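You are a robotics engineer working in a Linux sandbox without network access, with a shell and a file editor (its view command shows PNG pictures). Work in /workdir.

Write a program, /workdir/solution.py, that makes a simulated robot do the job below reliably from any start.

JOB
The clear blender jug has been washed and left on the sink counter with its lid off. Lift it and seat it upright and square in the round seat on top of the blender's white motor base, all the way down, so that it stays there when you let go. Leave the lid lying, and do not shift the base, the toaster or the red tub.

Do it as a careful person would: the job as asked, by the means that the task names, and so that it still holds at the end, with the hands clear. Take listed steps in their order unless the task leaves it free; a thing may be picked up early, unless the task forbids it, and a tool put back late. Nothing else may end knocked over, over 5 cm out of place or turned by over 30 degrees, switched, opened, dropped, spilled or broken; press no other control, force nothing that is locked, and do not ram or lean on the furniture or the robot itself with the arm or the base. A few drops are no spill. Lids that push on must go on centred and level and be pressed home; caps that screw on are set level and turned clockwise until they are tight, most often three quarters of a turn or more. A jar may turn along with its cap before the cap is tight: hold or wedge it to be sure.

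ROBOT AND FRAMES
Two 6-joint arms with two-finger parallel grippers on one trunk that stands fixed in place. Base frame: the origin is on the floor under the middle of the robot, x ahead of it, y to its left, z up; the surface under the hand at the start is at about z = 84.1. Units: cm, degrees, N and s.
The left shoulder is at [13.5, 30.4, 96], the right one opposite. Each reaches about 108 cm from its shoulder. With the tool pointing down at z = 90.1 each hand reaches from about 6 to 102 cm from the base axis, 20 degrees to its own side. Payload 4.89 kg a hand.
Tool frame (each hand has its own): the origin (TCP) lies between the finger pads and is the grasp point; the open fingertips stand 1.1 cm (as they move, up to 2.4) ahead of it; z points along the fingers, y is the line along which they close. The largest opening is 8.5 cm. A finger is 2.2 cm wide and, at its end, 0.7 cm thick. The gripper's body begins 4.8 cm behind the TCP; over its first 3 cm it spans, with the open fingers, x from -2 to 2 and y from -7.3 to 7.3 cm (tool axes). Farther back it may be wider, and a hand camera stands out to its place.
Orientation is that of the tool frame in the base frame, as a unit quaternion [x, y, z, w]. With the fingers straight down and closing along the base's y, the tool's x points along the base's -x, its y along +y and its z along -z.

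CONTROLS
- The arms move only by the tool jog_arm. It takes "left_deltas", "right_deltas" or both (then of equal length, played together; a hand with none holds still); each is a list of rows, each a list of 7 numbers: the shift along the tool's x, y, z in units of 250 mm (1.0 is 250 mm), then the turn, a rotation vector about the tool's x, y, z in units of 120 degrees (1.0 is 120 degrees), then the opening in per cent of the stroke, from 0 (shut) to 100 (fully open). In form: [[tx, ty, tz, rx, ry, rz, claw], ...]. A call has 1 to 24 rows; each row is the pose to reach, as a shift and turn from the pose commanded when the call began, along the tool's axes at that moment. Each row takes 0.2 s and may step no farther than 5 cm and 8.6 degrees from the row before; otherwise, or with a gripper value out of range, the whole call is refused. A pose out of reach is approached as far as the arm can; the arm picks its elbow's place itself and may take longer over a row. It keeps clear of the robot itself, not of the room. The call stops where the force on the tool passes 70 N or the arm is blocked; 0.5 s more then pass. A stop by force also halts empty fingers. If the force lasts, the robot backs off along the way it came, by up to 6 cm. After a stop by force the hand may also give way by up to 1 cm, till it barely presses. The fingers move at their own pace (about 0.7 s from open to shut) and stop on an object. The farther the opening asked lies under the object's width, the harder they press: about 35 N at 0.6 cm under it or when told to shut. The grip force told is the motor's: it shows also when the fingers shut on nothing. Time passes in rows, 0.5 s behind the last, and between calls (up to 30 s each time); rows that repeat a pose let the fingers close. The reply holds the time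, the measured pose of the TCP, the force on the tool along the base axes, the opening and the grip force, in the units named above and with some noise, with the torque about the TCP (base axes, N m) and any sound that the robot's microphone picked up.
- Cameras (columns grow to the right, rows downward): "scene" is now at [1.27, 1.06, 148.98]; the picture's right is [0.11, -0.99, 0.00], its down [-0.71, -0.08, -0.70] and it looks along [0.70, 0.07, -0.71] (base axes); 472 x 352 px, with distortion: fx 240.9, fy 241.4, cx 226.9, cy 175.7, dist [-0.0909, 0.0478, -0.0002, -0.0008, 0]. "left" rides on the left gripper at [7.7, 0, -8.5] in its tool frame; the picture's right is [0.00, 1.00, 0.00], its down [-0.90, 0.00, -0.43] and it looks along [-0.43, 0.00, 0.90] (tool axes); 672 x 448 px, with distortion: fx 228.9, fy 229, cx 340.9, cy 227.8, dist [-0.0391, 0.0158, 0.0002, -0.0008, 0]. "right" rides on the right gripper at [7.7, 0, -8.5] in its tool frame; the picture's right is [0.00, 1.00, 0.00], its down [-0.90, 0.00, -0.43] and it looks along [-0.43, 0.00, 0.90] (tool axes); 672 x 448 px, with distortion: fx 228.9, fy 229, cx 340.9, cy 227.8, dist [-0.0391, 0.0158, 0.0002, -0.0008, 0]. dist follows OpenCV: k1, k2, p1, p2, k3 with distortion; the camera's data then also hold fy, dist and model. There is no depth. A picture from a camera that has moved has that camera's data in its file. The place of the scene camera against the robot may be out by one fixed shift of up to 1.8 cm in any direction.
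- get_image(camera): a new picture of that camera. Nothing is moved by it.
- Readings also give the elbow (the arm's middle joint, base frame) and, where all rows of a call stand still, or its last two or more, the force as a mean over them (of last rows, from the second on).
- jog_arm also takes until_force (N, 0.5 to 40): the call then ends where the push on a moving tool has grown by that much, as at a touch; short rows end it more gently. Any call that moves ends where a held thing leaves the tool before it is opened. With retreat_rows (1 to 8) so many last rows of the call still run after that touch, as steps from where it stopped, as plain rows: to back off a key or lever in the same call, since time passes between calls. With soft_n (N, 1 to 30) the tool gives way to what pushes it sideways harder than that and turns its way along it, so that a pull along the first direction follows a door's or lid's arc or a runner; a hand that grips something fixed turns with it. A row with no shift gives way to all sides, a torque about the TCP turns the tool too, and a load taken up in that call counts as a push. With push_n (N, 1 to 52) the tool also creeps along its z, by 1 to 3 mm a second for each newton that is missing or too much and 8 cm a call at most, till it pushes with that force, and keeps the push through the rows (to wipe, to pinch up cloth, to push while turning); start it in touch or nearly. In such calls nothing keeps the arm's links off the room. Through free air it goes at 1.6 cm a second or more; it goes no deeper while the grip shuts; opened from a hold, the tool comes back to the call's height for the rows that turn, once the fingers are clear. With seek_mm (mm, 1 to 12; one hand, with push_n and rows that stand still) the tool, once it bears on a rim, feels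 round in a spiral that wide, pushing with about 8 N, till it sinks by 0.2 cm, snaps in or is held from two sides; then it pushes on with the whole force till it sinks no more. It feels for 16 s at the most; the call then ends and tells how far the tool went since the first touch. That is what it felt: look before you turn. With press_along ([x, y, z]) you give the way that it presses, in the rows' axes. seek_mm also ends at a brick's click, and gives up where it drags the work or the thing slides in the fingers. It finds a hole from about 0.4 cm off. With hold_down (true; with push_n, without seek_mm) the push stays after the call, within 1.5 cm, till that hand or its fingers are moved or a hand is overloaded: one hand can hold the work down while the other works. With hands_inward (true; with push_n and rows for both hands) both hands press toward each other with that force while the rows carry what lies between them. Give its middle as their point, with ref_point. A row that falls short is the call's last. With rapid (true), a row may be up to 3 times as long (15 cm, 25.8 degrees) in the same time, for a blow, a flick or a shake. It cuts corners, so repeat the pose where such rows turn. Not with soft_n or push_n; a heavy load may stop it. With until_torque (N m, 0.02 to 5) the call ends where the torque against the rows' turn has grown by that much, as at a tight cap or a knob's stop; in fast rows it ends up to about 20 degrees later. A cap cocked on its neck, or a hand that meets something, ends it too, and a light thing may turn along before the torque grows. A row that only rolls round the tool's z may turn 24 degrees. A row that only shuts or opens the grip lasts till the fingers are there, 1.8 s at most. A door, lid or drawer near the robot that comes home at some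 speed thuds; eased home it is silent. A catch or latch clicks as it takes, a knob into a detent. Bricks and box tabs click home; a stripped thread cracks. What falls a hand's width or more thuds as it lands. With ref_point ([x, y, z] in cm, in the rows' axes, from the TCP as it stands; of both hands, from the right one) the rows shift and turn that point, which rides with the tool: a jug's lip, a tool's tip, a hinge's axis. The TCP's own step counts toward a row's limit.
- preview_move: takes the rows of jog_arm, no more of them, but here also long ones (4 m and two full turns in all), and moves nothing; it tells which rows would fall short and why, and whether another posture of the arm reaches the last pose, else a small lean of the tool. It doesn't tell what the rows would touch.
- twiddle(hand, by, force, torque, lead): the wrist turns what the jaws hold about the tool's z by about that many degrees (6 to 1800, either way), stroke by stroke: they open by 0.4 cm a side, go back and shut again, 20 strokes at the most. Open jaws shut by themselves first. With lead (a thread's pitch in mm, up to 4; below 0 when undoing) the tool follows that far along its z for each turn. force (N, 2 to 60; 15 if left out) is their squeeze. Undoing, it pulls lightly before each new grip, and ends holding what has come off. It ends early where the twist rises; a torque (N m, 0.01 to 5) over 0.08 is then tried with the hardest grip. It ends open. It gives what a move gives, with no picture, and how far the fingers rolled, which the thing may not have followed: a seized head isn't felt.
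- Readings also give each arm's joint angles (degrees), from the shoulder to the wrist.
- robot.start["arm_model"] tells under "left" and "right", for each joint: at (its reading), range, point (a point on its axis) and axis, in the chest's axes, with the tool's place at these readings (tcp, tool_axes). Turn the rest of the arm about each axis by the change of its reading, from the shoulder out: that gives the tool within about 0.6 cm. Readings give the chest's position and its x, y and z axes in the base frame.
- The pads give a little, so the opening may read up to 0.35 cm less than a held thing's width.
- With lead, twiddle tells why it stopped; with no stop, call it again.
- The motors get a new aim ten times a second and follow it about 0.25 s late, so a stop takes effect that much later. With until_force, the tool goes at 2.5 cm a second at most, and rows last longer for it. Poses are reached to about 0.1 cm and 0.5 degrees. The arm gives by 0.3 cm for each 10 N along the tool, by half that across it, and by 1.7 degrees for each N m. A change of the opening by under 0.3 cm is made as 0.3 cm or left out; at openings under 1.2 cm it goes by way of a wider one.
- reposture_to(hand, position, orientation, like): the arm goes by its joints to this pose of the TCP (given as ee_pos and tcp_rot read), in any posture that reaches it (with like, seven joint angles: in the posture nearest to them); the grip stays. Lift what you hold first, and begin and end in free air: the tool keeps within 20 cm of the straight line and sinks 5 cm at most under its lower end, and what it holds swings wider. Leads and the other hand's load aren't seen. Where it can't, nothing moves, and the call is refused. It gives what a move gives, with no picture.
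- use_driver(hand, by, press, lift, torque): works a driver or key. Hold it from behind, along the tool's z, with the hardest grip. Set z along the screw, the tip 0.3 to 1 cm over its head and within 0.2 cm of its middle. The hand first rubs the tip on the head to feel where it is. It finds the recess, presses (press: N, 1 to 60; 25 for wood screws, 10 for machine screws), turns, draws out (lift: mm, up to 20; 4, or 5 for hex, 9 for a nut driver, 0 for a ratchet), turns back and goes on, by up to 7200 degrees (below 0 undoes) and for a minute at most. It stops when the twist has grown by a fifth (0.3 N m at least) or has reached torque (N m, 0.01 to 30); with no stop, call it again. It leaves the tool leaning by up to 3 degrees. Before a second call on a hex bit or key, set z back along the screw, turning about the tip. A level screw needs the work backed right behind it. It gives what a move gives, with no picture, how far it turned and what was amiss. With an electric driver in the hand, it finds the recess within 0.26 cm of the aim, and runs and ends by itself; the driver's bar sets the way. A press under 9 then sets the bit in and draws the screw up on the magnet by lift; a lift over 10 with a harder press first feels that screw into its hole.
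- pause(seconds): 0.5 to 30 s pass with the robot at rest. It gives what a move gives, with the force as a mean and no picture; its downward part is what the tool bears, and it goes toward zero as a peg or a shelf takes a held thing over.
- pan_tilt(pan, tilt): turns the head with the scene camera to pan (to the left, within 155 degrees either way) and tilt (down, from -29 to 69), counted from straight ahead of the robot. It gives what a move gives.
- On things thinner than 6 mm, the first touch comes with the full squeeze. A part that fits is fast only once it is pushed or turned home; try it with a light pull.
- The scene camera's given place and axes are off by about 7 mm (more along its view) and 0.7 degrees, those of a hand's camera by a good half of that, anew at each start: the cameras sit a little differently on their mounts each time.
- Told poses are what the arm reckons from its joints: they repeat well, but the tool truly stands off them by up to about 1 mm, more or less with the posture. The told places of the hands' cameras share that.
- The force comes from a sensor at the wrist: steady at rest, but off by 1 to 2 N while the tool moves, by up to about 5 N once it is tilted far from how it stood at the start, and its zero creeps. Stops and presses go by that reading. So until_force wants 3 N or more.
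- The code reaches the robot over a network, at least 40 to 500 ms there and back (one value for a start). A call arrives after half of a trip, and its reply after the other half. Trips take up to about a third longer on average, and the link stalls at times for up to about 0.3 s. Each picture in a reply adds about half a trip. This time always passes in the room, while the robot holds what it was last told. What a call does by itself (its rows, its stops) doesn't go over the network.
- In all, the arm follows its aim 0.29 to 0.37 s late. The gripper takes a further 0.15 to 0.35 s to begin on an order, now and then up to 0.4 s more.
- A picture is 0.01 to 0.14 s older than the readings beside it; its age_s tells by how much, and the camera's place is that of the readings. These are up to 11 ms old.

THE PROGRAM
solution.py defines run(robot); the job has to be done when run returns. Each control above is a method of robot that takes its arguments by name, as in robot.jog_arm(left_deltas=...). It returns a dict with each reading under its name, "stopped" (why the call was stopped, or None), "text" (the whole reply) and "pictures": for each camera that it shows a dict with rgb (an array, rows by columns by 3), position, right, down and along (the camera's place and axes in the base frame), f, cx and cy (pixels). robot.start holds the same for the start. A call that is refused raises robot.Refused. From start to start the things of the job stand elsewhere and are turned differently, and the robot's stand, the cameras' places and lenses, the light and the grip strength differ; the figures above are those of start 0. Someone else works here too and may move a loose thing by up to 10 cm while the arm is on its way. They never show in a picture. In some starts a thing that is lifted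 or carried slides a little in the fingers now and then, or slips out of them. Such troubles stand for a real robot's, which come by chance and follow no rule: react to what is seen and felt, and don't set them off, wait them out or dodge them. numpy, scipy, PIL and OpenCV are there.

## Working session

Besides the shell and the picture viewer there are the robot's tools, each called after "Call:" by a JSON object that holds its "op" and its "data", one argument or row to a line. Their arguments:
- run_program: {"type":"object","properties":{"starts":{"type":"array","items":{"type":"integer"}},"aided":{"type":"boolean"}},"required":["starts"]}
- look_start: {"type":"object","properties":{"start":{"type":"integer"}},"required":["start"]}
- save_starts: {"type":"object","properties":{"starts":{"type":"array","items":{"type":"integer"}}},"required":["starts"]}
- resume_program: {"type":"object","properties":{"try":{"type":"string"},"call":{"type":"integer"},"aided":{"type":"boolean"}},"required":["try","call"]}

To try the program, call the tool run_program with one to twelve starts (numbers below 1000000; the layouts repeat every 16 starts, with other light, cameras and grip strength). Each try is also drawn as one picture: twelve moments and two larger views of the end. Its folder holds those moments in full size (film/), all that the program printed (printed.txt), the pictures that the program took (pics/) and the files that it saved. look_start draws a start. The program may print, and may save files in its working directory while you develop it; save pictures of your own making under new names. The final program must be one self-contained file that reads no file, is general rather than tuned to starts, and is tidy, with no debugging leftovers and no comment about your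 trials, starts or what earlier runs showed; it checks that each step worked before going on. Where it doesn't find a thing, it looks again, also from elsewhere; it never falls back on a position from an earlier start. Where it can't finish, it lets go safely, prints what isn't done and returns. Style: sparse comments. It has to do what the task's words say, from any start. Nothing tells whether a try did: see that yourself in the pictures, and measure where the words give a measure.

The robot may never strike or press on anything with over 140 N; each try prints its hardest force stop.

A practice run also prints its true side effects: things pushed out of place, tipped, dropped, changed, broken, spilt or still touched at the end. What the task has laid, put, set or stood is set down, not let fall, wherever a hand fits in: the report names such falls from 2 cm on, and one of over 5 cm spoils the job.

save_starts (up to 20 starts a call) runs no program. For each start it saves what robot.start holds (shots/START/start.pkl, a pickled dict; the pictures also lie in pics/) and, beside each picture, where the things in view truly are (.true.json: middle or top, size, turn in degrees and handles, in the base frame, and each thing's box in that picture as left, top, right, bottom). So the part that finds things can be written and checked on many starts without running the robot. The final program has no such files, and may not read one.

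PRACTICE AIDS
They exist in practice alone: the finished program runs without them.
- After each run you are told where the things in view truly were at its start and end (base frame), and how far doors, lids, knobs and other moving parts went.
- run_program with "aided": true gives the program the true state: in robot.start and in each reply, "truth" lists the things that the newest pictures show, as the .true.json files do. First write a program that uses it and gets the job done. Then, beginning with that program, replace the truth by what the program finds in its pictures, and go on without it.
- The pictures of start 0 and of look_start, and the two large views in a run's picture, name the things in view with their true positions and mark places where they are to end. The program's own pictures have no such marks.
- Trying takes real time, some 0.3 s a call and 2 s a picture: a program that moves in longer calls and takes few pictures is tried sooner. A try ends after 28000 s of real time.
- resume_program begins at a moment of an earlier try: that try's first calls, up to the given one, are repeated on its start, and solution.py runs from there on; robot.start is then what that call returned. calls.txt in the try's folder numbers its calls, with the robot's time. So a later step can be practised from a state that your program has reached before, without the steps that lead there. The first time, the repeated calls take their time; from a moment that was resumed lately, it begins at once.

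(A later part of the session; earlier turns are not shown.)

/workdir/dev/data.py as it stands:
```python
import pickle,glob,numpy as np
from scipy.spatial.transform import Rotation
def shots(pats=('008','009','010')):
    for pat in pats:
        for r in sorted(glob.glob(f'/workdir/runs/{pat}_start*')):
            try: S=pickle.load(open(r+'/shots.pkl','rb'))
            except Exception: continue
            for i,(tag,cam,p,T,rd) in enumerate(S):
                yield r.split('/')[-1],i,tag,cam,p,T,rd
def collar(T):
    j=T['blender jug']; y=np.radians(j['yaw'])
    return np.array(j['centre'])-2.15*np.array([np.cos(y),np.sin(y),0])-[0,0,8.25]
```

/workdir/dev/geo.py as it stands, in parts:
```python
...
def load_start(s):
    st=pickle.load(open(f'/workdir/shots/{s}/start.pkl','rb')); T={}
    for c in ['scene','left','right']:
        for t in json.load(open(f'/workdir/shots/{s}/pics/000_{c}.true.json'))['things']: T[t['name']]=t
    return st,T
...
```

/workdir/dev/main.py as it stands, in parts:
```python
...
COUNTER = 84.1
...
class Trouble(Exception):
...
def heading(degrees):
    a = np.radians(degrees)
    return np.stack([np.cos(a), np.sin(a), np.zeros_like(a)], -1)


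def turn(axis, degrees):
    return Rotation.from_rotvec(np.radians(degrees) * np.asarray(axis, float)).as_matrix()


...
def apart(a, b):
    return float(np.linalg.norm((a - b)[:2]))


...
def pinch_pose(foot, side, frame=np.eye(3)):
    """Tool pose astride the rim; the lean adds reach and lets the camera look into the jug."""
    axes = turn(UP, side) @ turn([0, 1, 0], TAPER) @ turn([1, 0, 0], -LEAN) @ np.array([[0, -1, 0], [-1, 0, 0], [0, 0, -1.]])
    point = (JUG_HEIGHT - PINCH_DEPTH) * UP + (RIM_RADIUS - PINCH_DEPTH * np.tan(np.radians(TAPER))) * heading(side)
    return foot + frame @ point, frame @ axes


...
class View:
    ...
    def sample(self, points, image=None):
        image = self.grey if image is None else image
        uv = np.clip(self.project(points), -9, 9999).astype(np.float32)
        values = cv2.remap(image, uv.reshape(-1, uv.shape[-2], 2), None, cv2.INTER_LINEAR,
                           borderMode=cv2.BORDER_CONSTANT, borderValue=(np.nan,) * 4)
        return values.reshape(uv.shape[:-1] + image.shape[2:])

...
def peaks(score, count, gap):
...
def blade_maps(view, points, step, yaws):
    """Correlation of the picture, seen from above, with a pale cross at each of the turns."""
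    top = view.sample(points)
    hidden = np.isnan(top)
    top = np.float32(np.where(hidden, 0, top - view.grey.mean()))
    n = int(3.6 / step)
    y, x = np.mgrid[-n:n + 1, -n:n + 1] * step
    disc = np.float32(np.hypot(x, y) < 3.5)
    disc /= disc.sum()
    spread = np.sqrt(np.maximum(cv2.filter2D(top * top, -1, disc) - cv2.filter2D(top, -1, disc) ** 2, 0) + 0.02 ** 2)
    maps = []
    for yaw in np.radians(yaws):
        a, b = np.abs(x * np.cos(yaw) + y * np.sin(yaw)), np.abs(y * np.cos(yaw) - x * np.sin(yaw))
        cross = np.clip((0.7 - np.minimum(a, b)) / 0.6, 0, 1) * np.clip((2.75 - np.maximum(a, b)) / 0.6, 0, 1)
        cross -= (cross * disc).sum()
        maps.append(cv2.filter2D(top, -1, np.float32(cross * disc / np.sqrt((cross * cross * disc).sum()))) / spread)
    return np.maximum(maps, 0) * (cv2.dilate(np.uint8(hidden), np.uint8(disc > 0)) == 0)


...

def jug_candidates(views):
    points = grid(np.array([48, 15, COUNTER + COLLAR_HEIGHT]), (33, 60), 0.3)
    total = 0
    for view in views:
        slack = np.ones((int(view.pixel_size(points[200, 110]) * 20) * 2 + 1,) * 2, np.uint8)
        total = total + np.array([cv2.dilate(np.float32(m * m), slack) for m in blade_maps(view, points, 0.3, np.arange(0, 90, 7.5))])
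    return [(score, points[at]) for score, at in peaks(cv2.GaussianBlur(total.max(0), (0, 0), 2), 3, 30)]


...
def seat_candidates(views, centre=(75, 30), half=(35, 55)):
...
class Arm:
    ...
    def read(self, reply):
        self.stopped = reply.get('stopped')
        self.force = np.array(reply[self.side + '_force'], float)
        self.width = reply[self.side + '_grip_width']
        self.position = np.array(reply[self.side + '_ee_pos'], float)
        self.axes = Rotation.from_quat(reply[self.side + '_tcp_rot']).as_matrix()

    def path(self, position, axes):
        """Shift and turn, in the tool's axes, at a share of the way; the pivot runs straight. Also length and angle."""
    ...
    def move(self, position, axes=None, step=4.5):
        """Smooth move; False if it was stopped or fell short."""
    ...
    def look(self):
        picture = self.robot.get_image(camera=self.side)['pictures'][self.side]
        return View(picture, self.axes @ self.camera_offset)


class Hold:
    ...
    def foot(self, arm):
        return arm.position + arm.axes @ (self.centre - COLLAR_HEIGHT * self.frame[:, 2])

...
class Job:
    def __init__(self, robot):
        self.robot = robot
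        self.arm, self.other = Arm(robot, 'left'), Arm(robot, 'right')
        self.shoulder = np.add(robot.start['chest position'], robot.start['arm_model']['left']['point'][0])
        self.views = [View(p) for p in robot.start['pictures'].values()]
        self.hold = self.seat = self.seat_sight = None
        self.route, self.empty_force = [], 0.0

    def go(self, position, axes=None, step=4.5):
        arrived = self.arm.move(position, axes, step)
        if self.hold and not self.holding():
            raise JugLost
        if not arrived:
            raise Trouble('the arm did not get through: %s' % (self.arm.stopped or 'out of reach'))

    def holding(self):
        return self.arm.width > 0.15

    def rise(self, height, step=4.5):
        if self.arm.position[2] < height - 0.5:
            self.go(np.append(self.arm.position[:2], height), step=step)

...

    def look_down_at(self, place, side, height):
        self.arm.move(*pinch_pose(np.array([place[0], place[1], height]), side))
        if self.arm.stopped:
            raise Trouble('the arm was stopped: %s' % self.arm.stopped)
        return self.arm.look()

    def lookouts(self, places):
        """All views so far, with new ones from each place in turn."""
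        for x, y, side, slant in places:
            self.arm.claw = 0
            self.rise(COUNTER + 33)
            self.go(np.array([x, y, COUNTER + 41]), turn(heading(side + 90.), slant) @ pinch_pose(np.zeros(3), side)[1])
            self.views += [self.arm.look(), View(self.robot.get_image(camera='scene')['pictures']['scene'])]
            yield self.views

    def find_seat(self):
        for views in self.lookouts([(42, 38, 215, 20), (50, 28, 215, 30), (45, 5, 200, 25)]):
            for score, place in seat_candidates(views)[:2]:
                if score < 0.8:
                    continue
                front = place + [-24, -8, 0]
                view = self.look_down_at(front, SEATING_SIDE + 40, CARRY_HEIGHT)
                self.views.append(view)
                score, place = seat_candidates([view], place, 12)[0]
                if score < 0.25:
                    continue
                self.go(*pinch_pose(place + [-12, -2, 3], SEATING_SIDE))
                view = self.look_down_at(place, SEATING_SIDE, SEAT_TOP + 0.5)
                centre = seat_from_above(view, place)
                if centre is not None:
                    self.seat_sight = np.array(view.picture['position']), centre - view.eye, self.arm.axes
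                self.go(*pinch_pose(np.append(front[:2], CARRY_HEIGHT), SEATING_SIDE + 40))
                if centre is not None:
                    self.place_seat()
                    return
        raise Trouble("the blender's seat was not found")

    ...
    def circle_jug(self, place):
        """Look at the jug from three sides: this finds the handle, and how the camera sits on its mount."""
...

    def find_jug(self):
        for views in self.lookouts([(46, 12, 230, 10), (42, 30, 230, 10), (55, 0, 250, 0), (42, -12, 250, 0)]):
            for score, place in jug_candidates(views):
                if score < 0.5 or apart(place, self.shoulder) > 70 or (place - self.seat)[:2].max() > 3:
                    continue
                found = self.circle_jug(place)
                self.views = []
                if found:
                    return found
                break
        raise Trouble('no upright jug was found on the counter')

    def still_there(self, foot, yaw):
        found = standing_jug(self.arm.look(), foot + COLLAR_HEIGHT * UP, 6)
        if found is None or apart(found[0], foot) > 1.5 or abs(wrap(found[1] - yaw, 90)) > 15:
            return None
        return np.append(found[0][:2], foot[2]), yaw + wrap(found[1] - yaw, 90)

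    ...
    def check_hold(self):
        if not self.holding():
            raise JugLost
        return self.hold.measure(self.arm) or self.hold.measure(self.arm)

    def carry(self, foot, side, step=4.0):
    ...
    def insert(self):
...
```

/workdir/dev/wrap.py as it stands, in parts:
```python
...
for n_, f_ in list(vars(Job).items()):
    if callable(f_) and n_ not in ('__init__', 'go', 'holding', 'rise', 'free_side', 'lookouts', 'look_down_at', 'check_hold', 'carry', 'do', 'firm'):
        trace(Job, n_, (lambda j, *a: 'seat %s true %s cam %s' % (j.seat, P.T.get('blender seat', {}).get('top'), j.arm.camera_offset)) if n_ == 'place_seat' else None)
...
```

View /workdir/dev/m.png

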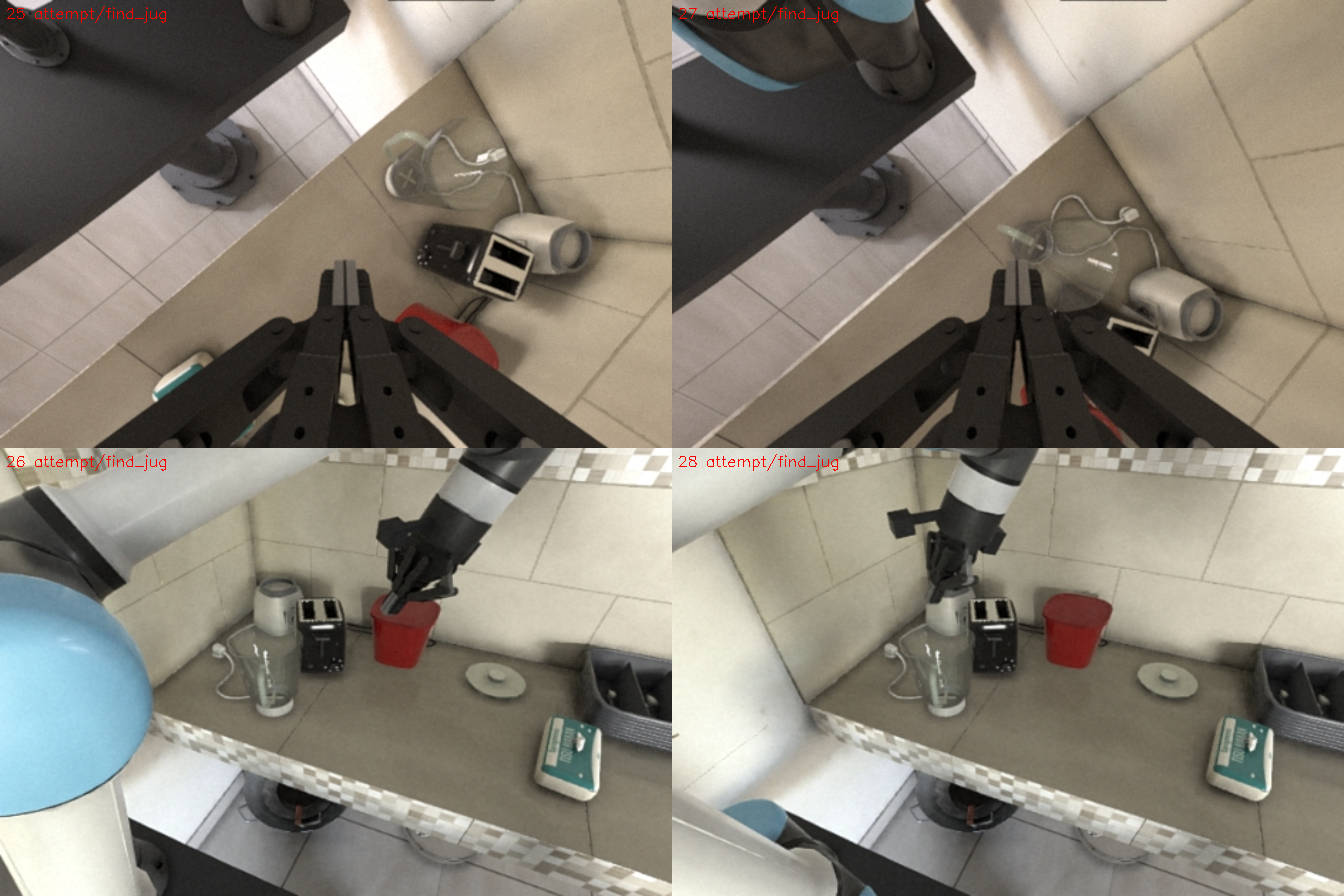

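```bash
cd /workdir; cp dev/main.py dev/main_v3.py; python - <<'E'
s=open('dev/main.py').read()
def rep(a,b):
    global s
    assert s.count(a)==1,(a,s.count(a))
    s=s.replace(a,b)
rep('''    top = view.sample(points)
    hidden = np.isnan(top)
    top = np.float32(np.where(hidden, 0, top - view.grey.mean()))
''','''    top = view.sample(points, view.pale)
    hidden = np.isnan(top)
    top = np.float32(np.where(hidden, 0, top - view.pale.mean()))
''')
rep('''def jug_candidates(views):
''','''def jug_candidates(views, allowed):
''')
rep('''    return [(score, points[at]) for score, at in peaks(cv2.GaussianBlur(total.max(0), (0, 0), 2), 3, 30)]
''','''    return [(score, points[at]) for score, at in peaks(cv2.GaussianBlur(total.max(0), (0, 0), 2) * allowed(points), 2, 30)]
''')
a=s.index('    def find_jug(self):'); b=s.index('    def still_there')
s=s[:a]+'''    def on_open_counter(self, points):
        from_seat = points - self.seat
        in_reach = np.linalg.norm((points - self.shoulder)[..., :2], axis=-1) < 68
        return in_reach & (from_seat[..., 0] < -16) & (from_seat[..., 1] < 3)

    def likely_places(self):
        if self.last_place is not None:
            yield self.last_place
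        for views in self.lookouts([(46, 12, 230, 10), (42, 30, 230, 10)]):
            yield from (place for _, place in jug_candidates(views, self.on_open_counter))
        sweep = self.seat + [(x, y, 0) for y in range(-5, -90, -12) for x in (-40, -27)]
        yield from sweep[self.on_open_counter(sweep)]

    def find_jug(self):
        self.arm.claw = 0
        for place in self.likely_places():
            self.rise(COUNTER + 31)
            found = self.circle_jug(place)
            if found:
                self.views, self.last_place = [], found[0]
                return found
        raise Trouble('no upright jug was found on the counter')

'''+s[b:]
rep("self.hold = self.seat = self.seat_sight = None","self.hold = self.seat = self.seat_sight = self.last_place = None")
rep('''        if not self.holding():
            raise JugLost
        return self.hold.measure''','''        if not self.holding():
            raise JugLost
        self.last_place = self.hold.foot(self.arm)
        return self.hold.measure''')
rep('''            self.go(np.array([x, y, COUNTER + 41]), turn(heading(side + 90.), slant) @ pinch_pose(np.zeros(3), side)[1])
            self.views += [self.arm.look(), View(self.robot.get_image(camera='scene')['pictures']['scene'])]
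''','''            axes = turn(heading(side + 90.), slant) @ pinch_pose(np.zeros(3), side)[1]
            self.views.append(self.look_from(np.array([x, y, COUNTER + 41]), axes))
            self.views.append(View(self.robot.get_image(camera='scene')['pictures']['scene']))
''')
rep('''    def look_down_at(self, place, side, height):
        self.arm.move(*pinch_pose(np.array([place[0], place[1], height]), side))
        if self.arm.stopped:
            raise Trouble('the arm was stopped: %s' % self.arm.stopped)
        return self.arm.look()
''','''    def look_from(self, position, axes):
        self.arm.move(position, axes)
        if self.arm.stopped:
            raise Trouble('the arm was stopped: %s' % self.arm.stopped)
        return self.arm.look()

    def look_down_at(self, place, side, height):
        return self.look_from(*pinch_pose(np.array([place[0], place[1], height]), side))
''')
rep("(45, 5, 200, 25)]","(44, 15, 200, 25)]")
open('dev/main.py','w').write(s)
E
sed -i "s/'do', 'firm')/'do', 'firm', 'look_from', 'likely_places', 'on_open_counter')/" dev/wrap.py
cat > dev/t13.py <<'E'
import sys; sys.path.insert(0,'dev')
from main import *
import geo
from data import *
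np.set_printoptions(precision=2,suppress=True,linewidth=200)
last=None;R={0:[],1:[]};RS=[]
for r,i,tag,cam,p,T,rd in shots(('009','010','011')):
    if 'blender jug' not in T: continue
    seat=np.array(T['blender seat']['top'])
    if tag.endswith('find_jug') and cam=='scene' and T['blender jug']['tilt']<2:
        al=lambda P:(np.linalg.norm((P-[6,42,96])[...,:2],axis=-1)<68)&((P-seat)[...,0]<-16)&((P-seat)[...,1]<3)
        for m in (0,1):
            V=[View(last),View(p)]
            if m==0:
                for v in V: v.pale=v.grey
            c=jug_candidates(V,al); R[m].append((c[0][0],apart(c[0][1],collar(T)),c[1][0]))
            if R[m][-1][1]>3: print(m,r,i,[(round(k,2),round(apart(q,collar(T)),1)) for k,q in c])
    if tag.endswith('find_seat') and cam=='scene':
        st,_=geo.load_start(int(r.split('start')[1]))
        V=[View(last),View(p)]
        c=seat_candidates(V+[View(q) for q in st['pictures'].values()]); c1=seat_candidates(V[:1])
        RS.append((c[0][0],apart(c[0][1],seat),c[1][0],c1[0][0],apart(c1[0][1],seat),c1[1][0]))
    last=p
for m in R: print(m,np.percentile(R[m],[0,10,50,100],axis=0))
print(np.percentile(RS,[0,10,50,90,100],axis=0))
E
python dev/t13.py; grep -h -A1 "picture 2 left" runs/0{09,10,11}*/log.txt | grep seat_cand | sed 's/.*-> ..//' | cut -c1-4 | sort | tr '\n' ' '
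```

```text
0 009_start1 5 [(0.6, 21.5), (0.54, 0.9)]
1 009_start1 5 [(0.63, 21.4), (0.55, 33.8)]
1 009_start9 13 [(0.67, 23.1), (0.67, 0.6)]
1 010_start17 5 [(0.6, 21.1), (0.57, 33.8)]
0 010_start21 5 [(0.65, 16.5), (0.46, 0.4)]
1 010_start21 5 [(0.65, 16.5), (0.49, 30.7)]
0 011_start27 5 [(0.55, 26.9), (0.55, 1.1)]
1 011_start27 5 [(0.62, 26.9), (0.51, 7.3)]
1 011_start9 26 [(0.49, 15.4), (0.43, 4.3)]
0 011_start9 28 [(0.61, 19.9), (0.46, 5.6)]
1 011_start9 28 [(0.61, 19.9), (0.53, 9.3)]
0 [[ 0.5   0.13  0.39]
 [ 0.64  0.18  0.46]
 [ 0.77  0.47  0.54]
 [ 1.47 26.93  0.7 ]]
1 [[ 0.49  0.13  0.43]
 [ 0.62  0.18  0.49]
 [ 0.79  0.48  0.56]
 [ 1.48 26.91  0.72]]
[[1.19 0.14 0.59 0.44 0.14 0.23]
 [1.56 0.32 0.68 0.54 0.32 0.24]
 [1.98 0.88 0.76 0.62 0.71 0.32]
 [2.19 1.5  0.86 0.65 1.48 0.41]
 [2.21 1.7  0.94 0.68 1.7  0.48]]
0.59 0.59 0.63 0.63 0.64 0.64 0.64 0.64 0.65 0.66 0.66 0.67 0.67 0.68 0.68 0.68 0.68 0.68 0.68 0.69 0.69 0.69 0.69 0.70 0.70 0.70 0.72 0.72 0.73 0.73 0.74 0.74 
```

```bash
cd /workdir && cat dev/main.py
```

```text
"""Seat the clear blender jug on its motor base: the left hand pinches the rim, guided by its camera."""
import cv2
import numpy as np
from scipy.spatial.transform import Rotation

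UP = np.array([0., 0., 1.])
COUNTER = 84.1
SEAT_TOP, SEAT_DEPTH, SEAT_RADIUS = COUNTER + 15.0, 1.5, 4.62
JUG_HEIGHT, RIM_RADIUS, TAPER, JUG_WEIGHT = 21.5, 6.85, 4.6, 7.2
# The blades and the collar's top edge lie at the same height above the foot.
COLLAR_HEIGHT, COLLAR_RADIUS = 2.5, 4.49
HANDLE = np.array([(6.9, 7.6), (8, 8.3), (9.6, 9.4), (10.5, 11), (10.7, 13), (10.7, 15), (10.6, 17),
                   (9.9, 18.4), (8.7, 19), (7.7, 19.1)])
# Flats of the wall, in degrees from the handle, that leave the handle clear of the back wall once seated.
FLATS = (-126, -90, -54, 54, 90)
PINCH_DEPTH, LEAN, SEATING_SIDE = 3.1, 20.0, 165.0
CARRY_HEIGHT = SEAT_TOP + 5.0
# The low way to the base, counted from the seat: past the toaster's front, then over the flat cord.
PAST_TOASTER, BEFORE_BASE, LOW = (-37, -19), (-31, -4), COUNTER + 3.0


class Trouble(Exception):
    pass


class JugLost(Exception):
    pass


def heading(degrees):
    a = np.radians(degrees)
    return np.stack([np.cos(a), np.sin(a), np.zeros_like(a)], -1)


def turn(axis, degrees):
    return Rotation.from_rotvec(np.radians(degrees) * np.asarray(axis, float)).as_matrix()


def wrap(degrees, period=360):
    return (degrees + period / 2) % period - period / 2


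def unit(v):
    return v / (np.linalg.norm(v, axis=-1, keepdims=True) + 1e-9)


def apart(a, b):
    return float(np.linalg.norm((a - b)[:2]))


def tilt_of(frame):
    return float(np.degrees(np.arccos(np.clip(frame[2, 2], -1, 1))))


def pinch_pose(foot, side, frame=np.eye(3)):
    """Tool pose astride the rim; the lean adds reach and lets the camera look into the jug."""
    axes = turn(UP, side) @ turn([0, 1, 0], TAPER) @ turn([1, 0, 0], -LEAN) @ np.array([[0, -1, 0], [-1, 0, 0], [0, 0, -1.]])
    point = (JUG_HEIGHT - PINCH_DEPTH) * UP + (RIM_RADIUS - PINCH_DEPTH * np.tan(np.radians(TAPER))) * heading(side)
    return foot + frame @ point, frame @ axes


# ---------------------------------------------------------------- seeing

class View:
    def __init__(self, picture, offset=0.0):
        self.picture = picture
        self.eye = np.array(picture['position'], float) + offset
        self.axes = np.array([picture['right'], picture['down'], picture['along']], float)
        self.colour = cv2.GaussianBlur(np.log(np.asarray(picture['rgb'], np.float32) + 12), (0, 0), 0.6)
        self.grey = self.colour.mean(2)
        self.pale = self.colour @ np.float32([-0.3, 0, 1.3])

    def pixel_size(self, point):
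        return np.linalg.norm(point - self.eye) / self.picture['f']

    def project(self, points):
        p = self.picture
        c = (points - self.eye) @ self.axes.T
        x, y = (c[..., k] / np.maximum(c[..., 2], 1e-3) for k in (0, 1))
        k1, k2, p1, p2, k3 = p.get('dist', np.zeros(5))
        r = np.minimum(x * x + y * y, 4.0)
        gain = 1 + r * (k1 + r * (k2 + r * k3))
        u = x * gain + 2 * p1 * x * y + p2 * (r + 2 * x * x)
        v = y * gain + p1 * (r + 2 * y * y) + 2 * p2 * x * y
        return np.stack([p['f'] * u + p['cx'], p.get('fy', p['f']) * v + p['cy']], -1)

    def sample(self, points, image=None):
        image = self.grey if image is None else image
        uv = np.clip(self.project(points), -9, 9999).astype(np.float32)
        values = cv2.remap(image, uv.reshape(-1, uv.shape[-2], 2), None, cv2.INTER_LINEAR,
                           borderMode=cv2.BORDER_CONSTANT, borderValue=(np.nan,) * 4)
        return values.reshape(uv.shape[:-1] + image.shape[2:])

    def steps(self, point, across, deep):
        return np.array([[across, 0, 0], [0, across, 0], deep * unit(point - self.eye)])


def grid(centre, half, step):
    x, y = np.meshgrid(*(np.arange(-h, h + 1e-6, step) for h in np.broadcast_to(half, 2)))
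    return centre + np.stack([x, y, np.zeros_like(x)], -1)


def peaks(score, count, gap):
    score, found = np.nan_to_num(score, nan=-9.0), []
    for _ in range(count):
        i, j = np.unravel_index(score.argmax(), score.shape)
        found.append((float(score[i, j]), (i, j)))
        score[max(0, i - gap):i + gap + 1, max(0, j - gap):j + gap + 1] = -9
    return found


def climb(score, start, steps, rounds=5):
    best, steps = np.array(start, float), np.array(steps, float)
    moves = np.stack(np.meshgrid(*[np.arange(-2., 3)] * len(steps)), -1).reshape(-1, len(steps))
    for _ in range(rounds):
        trials = best + moves @ steps
        values = score(trials)
        best, steps = trials[values.argmax()], steps / 2
    return best, float(values.max())


def soft(value, scale):
    return np.nan_to_num(value / np.sqrt(scale * scale + value * value))


def blade_maps(view, points, step, yaws):
    """Correlation of the picture, seen from above, with a pale cross at each of the turns."""
    top = view.sample(points, view.pale)
    hidden = np.isnan(top)
    top = np.float32(np.where(hidden, 0, top - view.pale.mean()))
    n = int(3.6 / step)
    y, x = np.mgrid[-n:n + 1, -n:n + 1] * step
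    disc = np.float32(np.hypot(x, y) < 3.5)
    disc /= disc.sum()
    spread = np.sqrt(np.maximum(cv2.filter2D(top * top, -1, disc) - cv2.filter2D(top, -1, disc) ** 2, 0) + 0.02 ** 2)
    maps = []
    for yaw in np.radians(yaws):
        a, b = np.abs(x * np.cos(yaw) + y * np.sin(yaw)), np.abs(y * np.cos(yaw) - x * np.sin(yaw))
        cross = np.clip((0.7 - np.minimum(a, b)) / 0.6, 0, 1) * np.clip((2.75 - np.maximum(a, b)) / 0.6, 0, 1)
        cross -= (cross * disc).sum()
        maps.append(cv2.filter2D(top, -1, np.float32(cross * disc / np.sqrt((cross * cross * disc).sum()))) / spread)
    return np.maximum(maps, 0) * (cv2.dilate(np.uint8(hidden), np.uint8(disc > 0)) == 0)


def collar_score(view, centres, frame, count=72):
    out = heading(np.arange(count) * 360 / count) @ frame.T
    gap = 1.7 * view.pixel_size(centres[0])
    a, b, c = (view.sample(centres[:, None] + (COLLAR_RADIUS + k * gap) * out, view.pale) for k in (-1, 0, 1))
    return soft(b - (a + c) / 2 - 0.25 * np.abs(a - c), 0.1).mean(1)


def blade_score(view, centres, frame):
    arms = heading(np.repeat([0., 90, 180, 270], 5)) @ frame.T
    along = arms * np.tile(np.linspace(0.8, 2.2, 5), 4)[:, None]
    across = np.cross(frame[:, 2], arms)
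    a, b, c, d = (view.sample(centres[:, None] + along + k * across, view.pale) for k in (-0.62, -0.16, 0.16, 0.62))
    return (soft(b - a, 0.15) + soft(c - d, 0.15)).mean(1) / 2


def foot_score(view, centres, frame, count=72):
    return 0.7 * collar_score(view, centres, frame, count) + 0.3 * blade_score(view, centres, frame)


def handle_scores(view, centre, yaws):
    """How much of a narrow greenish bar shows where the handle would be at each of the turns."""
    green = cv2.GaussianBlur(view.colour @ np.float32([-0.75, 1, -0.25]), (0, 0), 1.5)
    bar = cv2.morphologyEx(green, cv2.MORPH_TOPHAT, cv2.getStructuringElement(cv2.MORPH_ELLIPSE, (31, 31)))
    lit = cv2.erode(np.clip((view.grey - np.median(view.grey) + 0.5) / 0.3, 0, 1), np.ones((5, 5)))
    line = centre + HANDLE[:, :1] * heading(yaws)[:, None] + (HANDLE[:, 1:] - COLLAR_HEIGHT) * UP
    return np.nan_to_num(view.sample(line, np.minimum(bar / 0.08, 1) * lit)).mean(1)


def jug_candidates(views, allowed):
    points = grid(np.array([48, 15, COUNTER + COLLAR_HEIGHT]), (33, 60), 0.3)
    total = 0
    for view in views:
        slack = np.ones((int(view.pixel_size(points[200, 110]) * 20) * 2 + 1,) * 2, np.uint8)
        total = total + np.array([cv2.dilate(np.float32(m * m), slack) for m in blade_maps(view, points, 0.3, np.arange(0, 90, 7.5))])
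    return [(score, points[at]) for score, at in peaks(cv2.GaussianBlur(total.max(0), (0, 0), 2) * allowed(points), 2, 30)]


def standing_jug(view, near, half):
    """Centre of the collar and turn of the blades (to a quarter turn) of an upright jug, or None."""
    points, yaws = grid(near, half, 0.25), np.arange(0, 90, 7.5)
    maps = blade_maps(view, points, 0.25, yaws)
    fits = []
    for _, at in peaks(maps.max(0), 3, 12):
        centre, yaw = points[at], yaws[maps[(slice(None), *at)].argmax()]
        centre, _ = climb(lambda c: foot_score(view, c, turn(UP, yaw)), centre, view.steps(centre, 0.15, 0.6))
        trials = yaw + np.arange(-14, 14.1, 1)
        fit = np.array([blade_score(view, centre[None], turn(UP, y))[0] for y in trials])
        weight = np.maximum(fit - fit.max() + 0.15, 0)
        yaw = float(trials @ weight / weight.sum())
        fits.append((min(collar_score(view, centre[None], np.eye(3))[0], fit.max() - 0.2), centre, yaw))
    score, centre, yaw = max(fits, key=lambda f: f[0])
    return (centre, yaw) if score > 0.3 else None


def seat_map(view, points):
    """How much each place looks like a grey ring round a pale floor, on top of a white body."""
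    to_eye = view.eye - points
    slant = to_eye / to_eye[..., 2:] * [1, 1, 0]
    near = unit(slant)
    side = np.cross(UP, near)
    image = np.dstack([view.grey, cv2.GaussianBlur(view.colour[..., 2] - view.colour[..., 0], (0, 0), 0.8)])
    middle = points + slant * SEAT_DEPTH / 2
    ring = np.array([view.sample(points + 4.8 * (near * x + side * y), image) for x, y, _ in heading(np.arange(0, 360, 30))])
    floor = np.array([view.sample(middle + d, image) for d in (0, 1.5 * near, -1.5 * near, 2 * side, -2 * side)])
    body = np.array([view.sample(points + 6.8 * near + k * side - h * UP) for k in (-2, 2) for h in (5, 8)])
    grey = ring[..., 0].mean(0)
    noise = 0.05 + ring[..., 0].std(0) + 2 * floor[..., 0].std(0)
    pale = soft((floor[..., 0].mean(0) - grey) / noise, 1.5)
    white = soft((body.mean(0) - body.std(0) - grey) / noise, 0.7)
    tint = soft((ring[..., 1].mean(0) - floor[..., 1].mean(0) + 0.03) / (0.04 + ring[..., 1].std(0)), 0.7)
    return np.maximum(pale, 0) * np.maximum(white, 0) * np.maximum(tint, 0)


def seat_candidates(views, centre=(75, 30), half=(35, 55)):
    points = grid(np.array([centre[0], centre[1], SEAT_TOP]), half, 0.6)
    total = 0
    for view in views:
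        slack = np.ones((int(view.pixel_size(points.mean((0, 1))) * 10) * 2 + 1,) * 2, np.uint8)
        total = total + cv2.dilate(np.float32(seat_map(view, points)), slack)
    return [(score, points[at]) for score, at in peaks(cv2.GaussianBlur(total, (0, 0), 1.2), 3, 12)]


def lip_score(view, centres):
    out = heading(np.arange(0, 360, 5.))
    gap = view.pixel_size(centres[0])
    inner, outer = (view.sample(centres[:, None] + (SEAT_RADIUS + k * gap) * out) for k in (-1, 1))
    return soft(outer - inner, 0.12).mean(1)


def seat_from_above(view, near):
    """Centre of the seat's inner lip, which has a shadow all along its inside, or None."""
    points = grid(near, 3.0, 0.12).reshape(-1, 3)
    centre = points[lip_score(view, points).argmax()]
    centre, score = climb(lambda c: lip_score(view, c), centre, view.steps(centre, 0.08, 0.5))
    return centre if score > 0.3 else None


# ---------------------------------------------------------------- moving

class Arm:
    def __init__(self, robot, side):
        self.robot, self.side, self.claw = robot, side, 100
        self.camera_offset, self.pivot = np.zeros(3), np.zeros(3)
        self.position, self.axes = np.zeros(3), np.eye(3)
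        self.read(robot.start)

    def read(self, reply):
        self.stopped = reply.get('stopped')
        self.force = np.array(reply[self.side + '_force'], float)
        self.width = reply[self.side + '_grip_width']
        self.position = np.array(reply[self.side + '_ee_pos'], float)
        self.axes = Rotation.from_quat(reply[self.side + '_tcp_rot']).as_matrix()

    def path(self, position, axes):
        """Shift and turn, in the tool's axes, at a share of the way; the pivot runs straight. Also length and angle."""
        turning = Rotation.from_matrix(np.eye(3) if axes is None else self.axes.T @ axes)
        spin, pivot = turning.as_rotvec(), self.pivot
        run = self.axes.T @ (position - self.position) + turning.apply(pivot) - pivot

        def at(share):
            return share * run + pivot - Rotation.from_rotvec(share * spin).apply(pivot), share * spin
        return at, np.linalg.norm(run) + np.linalg.norm(np.cross(spin, pivot)), np.degrees(np.linalg.norm(spin))

    def play(self, steps, **options):
        rows = [[*map(float, shift / 25), *map(float, np.degrees(spin) / 120), self.claw] for shift, spin in steps]
        self.read(self.robot.jog_arm(**{self.side + '_deltas': rows}, **options))

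    def move(self, position, axes=None, step=4.5):
        """Smooth move; False if it was stopped or fell short."""
        at, length, angle = self.path(position, axes)
        count = max(2, int(np.ceil(np.pi / 2 * max(length / step, angle / 8))))
        if count > 24:
            shift, spin = at(0.5)
            axes = self.axes if axes is None else axes
            halfway = self.position + self.axes @ shift, self.axes @ Rotation.from_rotvec(spin).as_matrix()
            return self.move(*halfway, step) and self.move(position, axes, step)
        self.play(map(at, (1 - np.cos(np.pi * np.arange(1, count + 1) / count)) / 2))
        return not self.stopped and np.linalg.norm(self.position - position) < 1.0

    def feel(self, position, axes=None):
        """Slow move that ends at a touch; True if there was one."""
        at, length, angle = self.path(position, axes)
        count = int(np.clip(np.ceil(max(length / 0.45, angle / 3)), 1, 24))
        self.play(map(at, np.arange(1, count + 1) / count), until_force=4.0)
        return bool(self.stopped)

    def grip(self, claw):
        self.claw = claw
        self.play(np.zeros((3, 2, 3)))

    def rest(self, seconds=0.5):
        self.read(self.robot.pause(seconds=seconds))

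    def look(self):
        picture = self.robot.get_image(camera=self.side)['pictures'][self.side]
        return View(picture, self.axes @ self.camera_offset)


class Hold:
    """Where the jug sits in the hand, in the tool's axes."""

    def __init__(self, flat):
        point, axes = pinch_pose(np.zeros(3), flat)
        self.flat = flat
        self.planned_frame = self.frame = axes.T
        self.planned_centre = self.centre = axes.T @ (COLLAR_HEIGHT * UP - point)
        self.slide = 0.0

    def update(self, centre):
        axis = self.planned_frame[:, 2]
        drop = -self.planned_centre @ axis
        aside = self.planned_centre + drop * axis
        self.slide = float(np.sqrt(centre @ centre - aside @ aside) - drop)
        unturned = unit(self.planned_centre - self.slide * axis)
        self.frame = Rotation.from_rotvec(np.cross(unturned, unit(centre))).as_matrix() @ self.planned_frame
        self.centre = centre

    @property
    def swing(self):
        return tilt_of(self.planned_frame.T @ self.frame)

    def foot(self, arm):
        return arm.position + arm.axes @ (self.centre - COLLAR_HEIGHT * self.frame[:, 2])

    def tool_pose(self, foot, side):
        axes = turn(UP, side - self.flat) @ self.frame.T
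        return foot + COLLAR_HEIGHT * UP - axes @ self.centre, axes

    def measure(self, arm):
        view, frame = arm.look(), arm.axes @ self.frame
        start = arm.position + arm.axes @ self.centre
        fits = []
        for slide in np.arange(-0.6 - self.slide, 5.0 - self.slide, 0.7):
            points = grid(start - slide * frame[:, 2], 2.4, 0.13).reshape(-1, 3)
            scores = foot_score(view, points, frame, 36)
            fits.append((scores.max(), points[scores.argmax()]))
        fits = [climb(lambda c: foot_score(view, c, frame), c, view.steps(c, 0.06, 0.3), 4)
                for _, c in sorted(fits, key=lambda f: -f[0])[:3]]
        centre, score = max(fits, key=lambda f: f[1])
        if score < 0.21:
            return False
        self.update(arm.axes.T @ (centre - arm.position))
        return True


# ---------------------------------------------------------------- the job

class Job:
    def __init__(self, robot):
        self.robot = robot
        self.arm, self.other = Arm(robot, 'left'), Arm(robot, 'right')
        self.shoulder = np.add(robot.start['chest position'], robot.start['arm_model']['left']['point'][0])
        self.views = [View(p) for p in robot.start['pictures'].values()]
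        self.hold = self.seat = self.seat_sight = self.last_place = None
        self.route, self.empty_force = [], 0.0

    def go(self, position, axes=None, step=4.5):
        arrived = self.arm.move(position, axes, step)
        if self.hold and not self.holding():
            raise JugLost
        if not arrived:
            raise Trouble('the arm did not get through: %s' % (self.arm.stopped or 'out of reach'))

    def holding(self):
        return self.arm.width > 0.15

    def rise(self, height, step=4.5):
        if self.arm.position[2] < height - 0.5:
            self.go(np.append(self.arm.position[:2], height), step=step)

    def free_side(self, place):
        """Side of the rim that suits the arm: close by, the others swing its elbow toward the wall."""
        return float(np.interp(apart(place, self.shoulder), [42, 52], [250, 200]))

    def look_from(self, position, axes):
        self.arm.move(position, axes)
        if self.arm.stopped:
            raise Trouble('the arm was stopped: %s' % self.arm.stopped)
        return self.arm.look()

    def look_down_at(self, place, side, height):
        return self.look_from(*pinch_pose(np.array([place[0], place[1], height]), side))

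    def lookouts(self, places):
        """All views so far, with new ones from each place in turn."""
        for x, y, side, slant in places:
            self.arm.claw = 0
            self.rise(COUNTER + 33)
            axes = turn(heading(side + 90.), slant) @ pinch_pose(np.zeros(3), side)[1]
            self.views.append(self.look_from(np.array([x, y, COUNTER + 41]), axes))
            self.views.append(View(self.robot.get_image(camera='scene')['pictures']['scene']))
            yield self.views

    def find_seat(self):
        for views in self.lookouts([(42, 38, 215, 20), (50, 28, 215, 30), (44, 15, 200, 25)]):
            for score, place in seat_candidates(views)[:2]:
                if score < 0.8:
                    continue
                front = place + [-24, -8, 0]
                view = self.look_down_at(front, SEATING_SIDE + 40, CARRY_HEIGHT)
                self.views.append(view)
                score, place = seat_candidates([view], place, 12)[0]
                if score < 0.25:
                    continue
                self.go(*pinch_pose(place + [-12, -2, 3], SEATING_SIDE))
                view = self.look_down_at(place, SEATING_SIDE, SEAT_TOP + 0.5)
                centre = seat_from_above(view, place)
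                if centre is not None:
                    self.seat_sight = np.array(view.picture['position']), centre - view.eye, self.arm.axes
                self.go(*pinch_pose(np.append(front[:2], CARRY_HEIGHT), SEATING_SIDE + 40))
                if centre is not None:
                    self.place_seat()
                    return
        raise Trouble("the blender's seat was not found")

    def place_seat(self):
        eye, ray, axes = self.seat_sight
        eye = eye + axes @ self.arm.camera_offset
        self.seat = eye + ray * (SEAT_TOP - eye[2]) / ray[2]

    def circle_jug(self, place):
        """Look at the jug from three sides: this finds the handle, and how the camera sits on its mount."""
        for shift in (0, 20, -15, 10):
            sights, side = [], self.free_side(place) + shift
            for swing in (-50, 0, 50):
                view = self.look_down_at(place, side + swing, COUNTER + 13)
                found = standing_jug(view, np.append(place[:2], COUNTER + COLLAR_HEIGHT), 16)
                if found:
                    place = found[0]
                    sights.append((view, self.arm.axes, *found))
                elif swing == 0 and not sights:
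                    return None
            if len(sights) < 3:
                continue
            rows = np.vstack([np.hstack([np.eye(3)[:, :2], -axes]) for _, axes, _, _ in sights])
            seen = np.concatenate([centre - (COUNTER + COLLAR_HEIGHT) * UP for _, _, centre, _ in sights])
            weight = np.tile([1, 1, 0.3], len(sights))
            fit = np.linalg.lstsq(rows * weight[:, None], seen * weight, rcond=None)[0]
            if np.abs((rows @ fit - seen) * weight).max() > 0.25 or np.linalg.norm(fit[2:]) > 2.0:
                continue
            self.arm.camera_offset = self.arm.camera_offset + fit[2:]
            self.place_seat()
            yaws = sights[-1][3] + np.arange(4) * 90.
            scores = sum(handle_scores(view, centre, yaws) for view, _, centre, _ in sights)
            if scores.max() > 1.5 * np.sort(scores)[-2]:
                return np.append(fit[:2], COUNTER), yaws[scores.argmax()]
        return None

    def on_open_counter(self, points):
        from_seat = points - self.seat
        in_reach = np.linalg.norm((points - self.shoulder)[..., :2], axis=-1) < 68
        return in_reach & (from_seat[..., 0] < -16) & (from_seat[..., 1] < 3)

    def likely_places(self):
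        if self.last_place is not None:
            yield self.last_place
        for views in self.lookouts([(46, 12, 230, 10), (42, 30, 230, 10)]):
            yield from (place for _, place in jug_candidates(views, self.on_open_counter))
        sweep = self.seat + [(x, y, 0) for y in range(-5, -90, -12) for x in (-40, -27)]
        yield from sweep[self.on_open_counter(sweep)]

    def find_jug(self):
        self.arm.claw = 0
        for place in self.likely_places():
            self.rise(COUNTER + 31)
            found = self.circle_jug(place)
            if found:
                self.views, self.last_place = [], found[0]
                return found
        raise Trouble('no upright jug was found on the counter')

    def still_there(self, foot, yaw):
        found = standing_jug(self.arm.look(), foot + COLLAR_HEIGHT * UP, 6)
        if found is None or apart(found[0], foot) > 1.5 or abs(wrap(found[1] - yaw, 90)) > 15:
            return None
        return np.append(found[0][:2], foot[2]), yaw + wrap(found[1] - yaw, 90)

    def pinch(self, foot, yaw):
        arm, wanted = self.arm, self.free_side(foot)
        flat = min(FLATS, key=lambda f: abs(wrap(yaw + f - wanted)))
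        arm.claw = 45
        point, axes = pinch_pose(foot, yaw + flat)
        self.go(np.append(point[:2], max(arm.position[2], point[2] + 8)), axes)
        self.go(point + 7.5 * UP, axes)
        found = self.still_there(foot, yaw)
        if found is None:
            return False
        foot, yaw = found
        point, axes = pinch_pose(foot, yaw + flat)
        self.go(point + 7 * UP, axes)
        touched = arm.feel(point, axes)
        found = None if touched else self.still_there(foot, yaw)
        if found and apart(found[0], foot) < 0.5:
            arm.rest()
            self.empty_force = arm.force[2]
            arm.grip(0)
            if 0.15 < arm.width < 0.6:
                self.hold, self.route = Hold(flat), [(foot, yaw + flat)]
                arm.pivot = self.hold.centre
                return True
        self.let_go(foot[2])
        return False

    def let_go(self, level):
        """Open, and rise clear of the rim of a jug that stands at that level."""
        self.hold, self.arm.pivot = None, np.zeros(3)
        self.arm.grip(max(30, self.arm.claw))
        self.rise(level + JUG_HEIGHT + 4.2, 2.5)

    def check_hold(self):
        if not self.holding():
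            raise JugLost
        self.last_place = self.hold.foot(self.arm)
        return self.hold.measure(self.arm) or self.hold.measure(self.arm)

    def carry(self, foot, side, step=4.0):
        self.go(*self.hold.tool_pose(foot, side), step)
        self.route.append((foot, side))
        return self.check_hold()

    def lower(self, foot, side):
        touched = self.arm.feel(*self.hold.tool_pose(foot, side))
        self.check_hold()
        return touched

    def bear_down(self):
        """Hand the jug's weight over to what it stands on; False if nothing takes it."""
        for _ in range(6):
            self.arm.rest()
            if self.arm.force[2] - self.empty_force > -1.5:
                return True
            self.go(self.arm.position - 0.2 * UP)
        return False

    def put_back(self):
        """Stand the jug on the counter: where it is if it has sunk that far, else at the last clear place."""
        side = self.route[-1][1]
        if self.hold.foot(self.arm)[2] > COUNTER + 1.2:
            for foot, side in reversed(self.route[:]):
                self.carry(foot, side, 3.0)
        self.lower(np.append(self.hold.foot(self.arm)[:2], COUNTER - 2), side)
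        self.bear_down()
        self.let_go(COUNTER)

    def firm(self, seen):
        return seen and self.hold.slide < 1.8 and self.hold.swing < 5

    def bring_to_base(self):
        """Keep the jug low, where a slip does no harm, until it is in front of the base; False if it was put down."""
        foot, side = self.route.pop()
        start, corner, end = (np.append(xy, LOW) for xy in (foot[:2], self.seat[:2] + PAST_TOASTER, self.seat[:2] + BEFORE_BASE))
        clear = np.linspace(start, corner, int(apart(start, corner) / 8) + 2)[1:]
        seen, blocked = self.carry(start, side, 1.5), False
        for k, place in enumerate([*clear, (corner + end) / 2, end]):
            if blocked or not self.firm(seen):
                break
            blocked = self.arm.feel(*self.hold.tool_pose(place, side))
            seen = self.check_hold()
            if not blocked:
                self.route = self.route * (k >= len(clear)) + [(place, side)]
        if not self.firm(seen):
            self.put_back()
            return False
        if blocked:
            self.carry(*self.route[-1], 1.5)
            self.carry(np.append(self.route[-1][0][:2], CARRY_HEIGHT), side)
        else:
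            self.carry(end, SEATING_SIDE + 35)
        self.carry(np.append(end[:2], CARRY_HEIGHT), SEATING_SIDE + 35)
        return True

    def insert(self):
        hold, seat = self.hold, self.seat
        floor = seat - SEAT_DEPTH * UP
        self.carry(seat + (3.8 - 0.4 * hold.slide) * UP, SEATING_SIDE)
        self.lower(seat + 0.8 * UP, SEATING_SIDE)
        nudges = [np.zeros(3)] + [r * heading(a + 100 * r) for r in (0.25, 0.5) for a in np.arange(0, 360, 15 / r)]
        for nudge in nudges:
            self.go(*hold.tool_pose(seat + nudge + 0.6 * UP, SEATING_SIDE))
            self.lower(floor + nudge - 0.8 * UP, SEATING_SIDE)
            if hold.foot(self.arm)[2] < floor[2] + 0.6:
                if not self.bear_down():
                    break
                self.let_go(floor[2])
                return True
        self.put_back()
        return False

    def seated(self):
        wanted = self.seat + (COLLAR_HEIGHT - SEAT_DEPTH) * UP
        for _ in range(2):
            found = standing_jug(self.arm.look(), wanted, 6)
            if found and apart(found[0], wanted) < 0.5 and -1.0 < found[0][2] - wanted[2] < 0.5:
                return True
            self.go(self.arm.position + [-3, 0, 0])
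        return False

    def attempt(self):
        """Bring the jug from the counter toward the seat; True once it stands there."""
        try:
            if not (self.pinch(*self.find_jug()) and self.bring_to_base()):
                return False
            if not self.insert():
                self.find_seat()
                return False
        except JugLost:
            over_seat = apart(self.arm.position, self.seat) < 12
            self.let_go(SEAT_TOP - SEAT_DEPTH if over_seat else COUNTER)
            if not over_seat:
                return False
        good = self.seated()
        self.go(np.append(self.seat[:2] + [-28, -6], self.arm.position[2] + 2))
        return good

    def do(self):
        self.other.move(np.array([36, -35, COUNTER + 40]))
        self.find_seat()
        if not any(self.attempt() for _ in range(8)):
            raise Trouble('the jug could not be brought into the seat')


def run(robot):
    job = Job(robot)
    try:
        job.do()
        print('The jug is seated on the base.')
    except (Trouble, robot.Refused) as trouble:
        print('Not done:', trouble)
```

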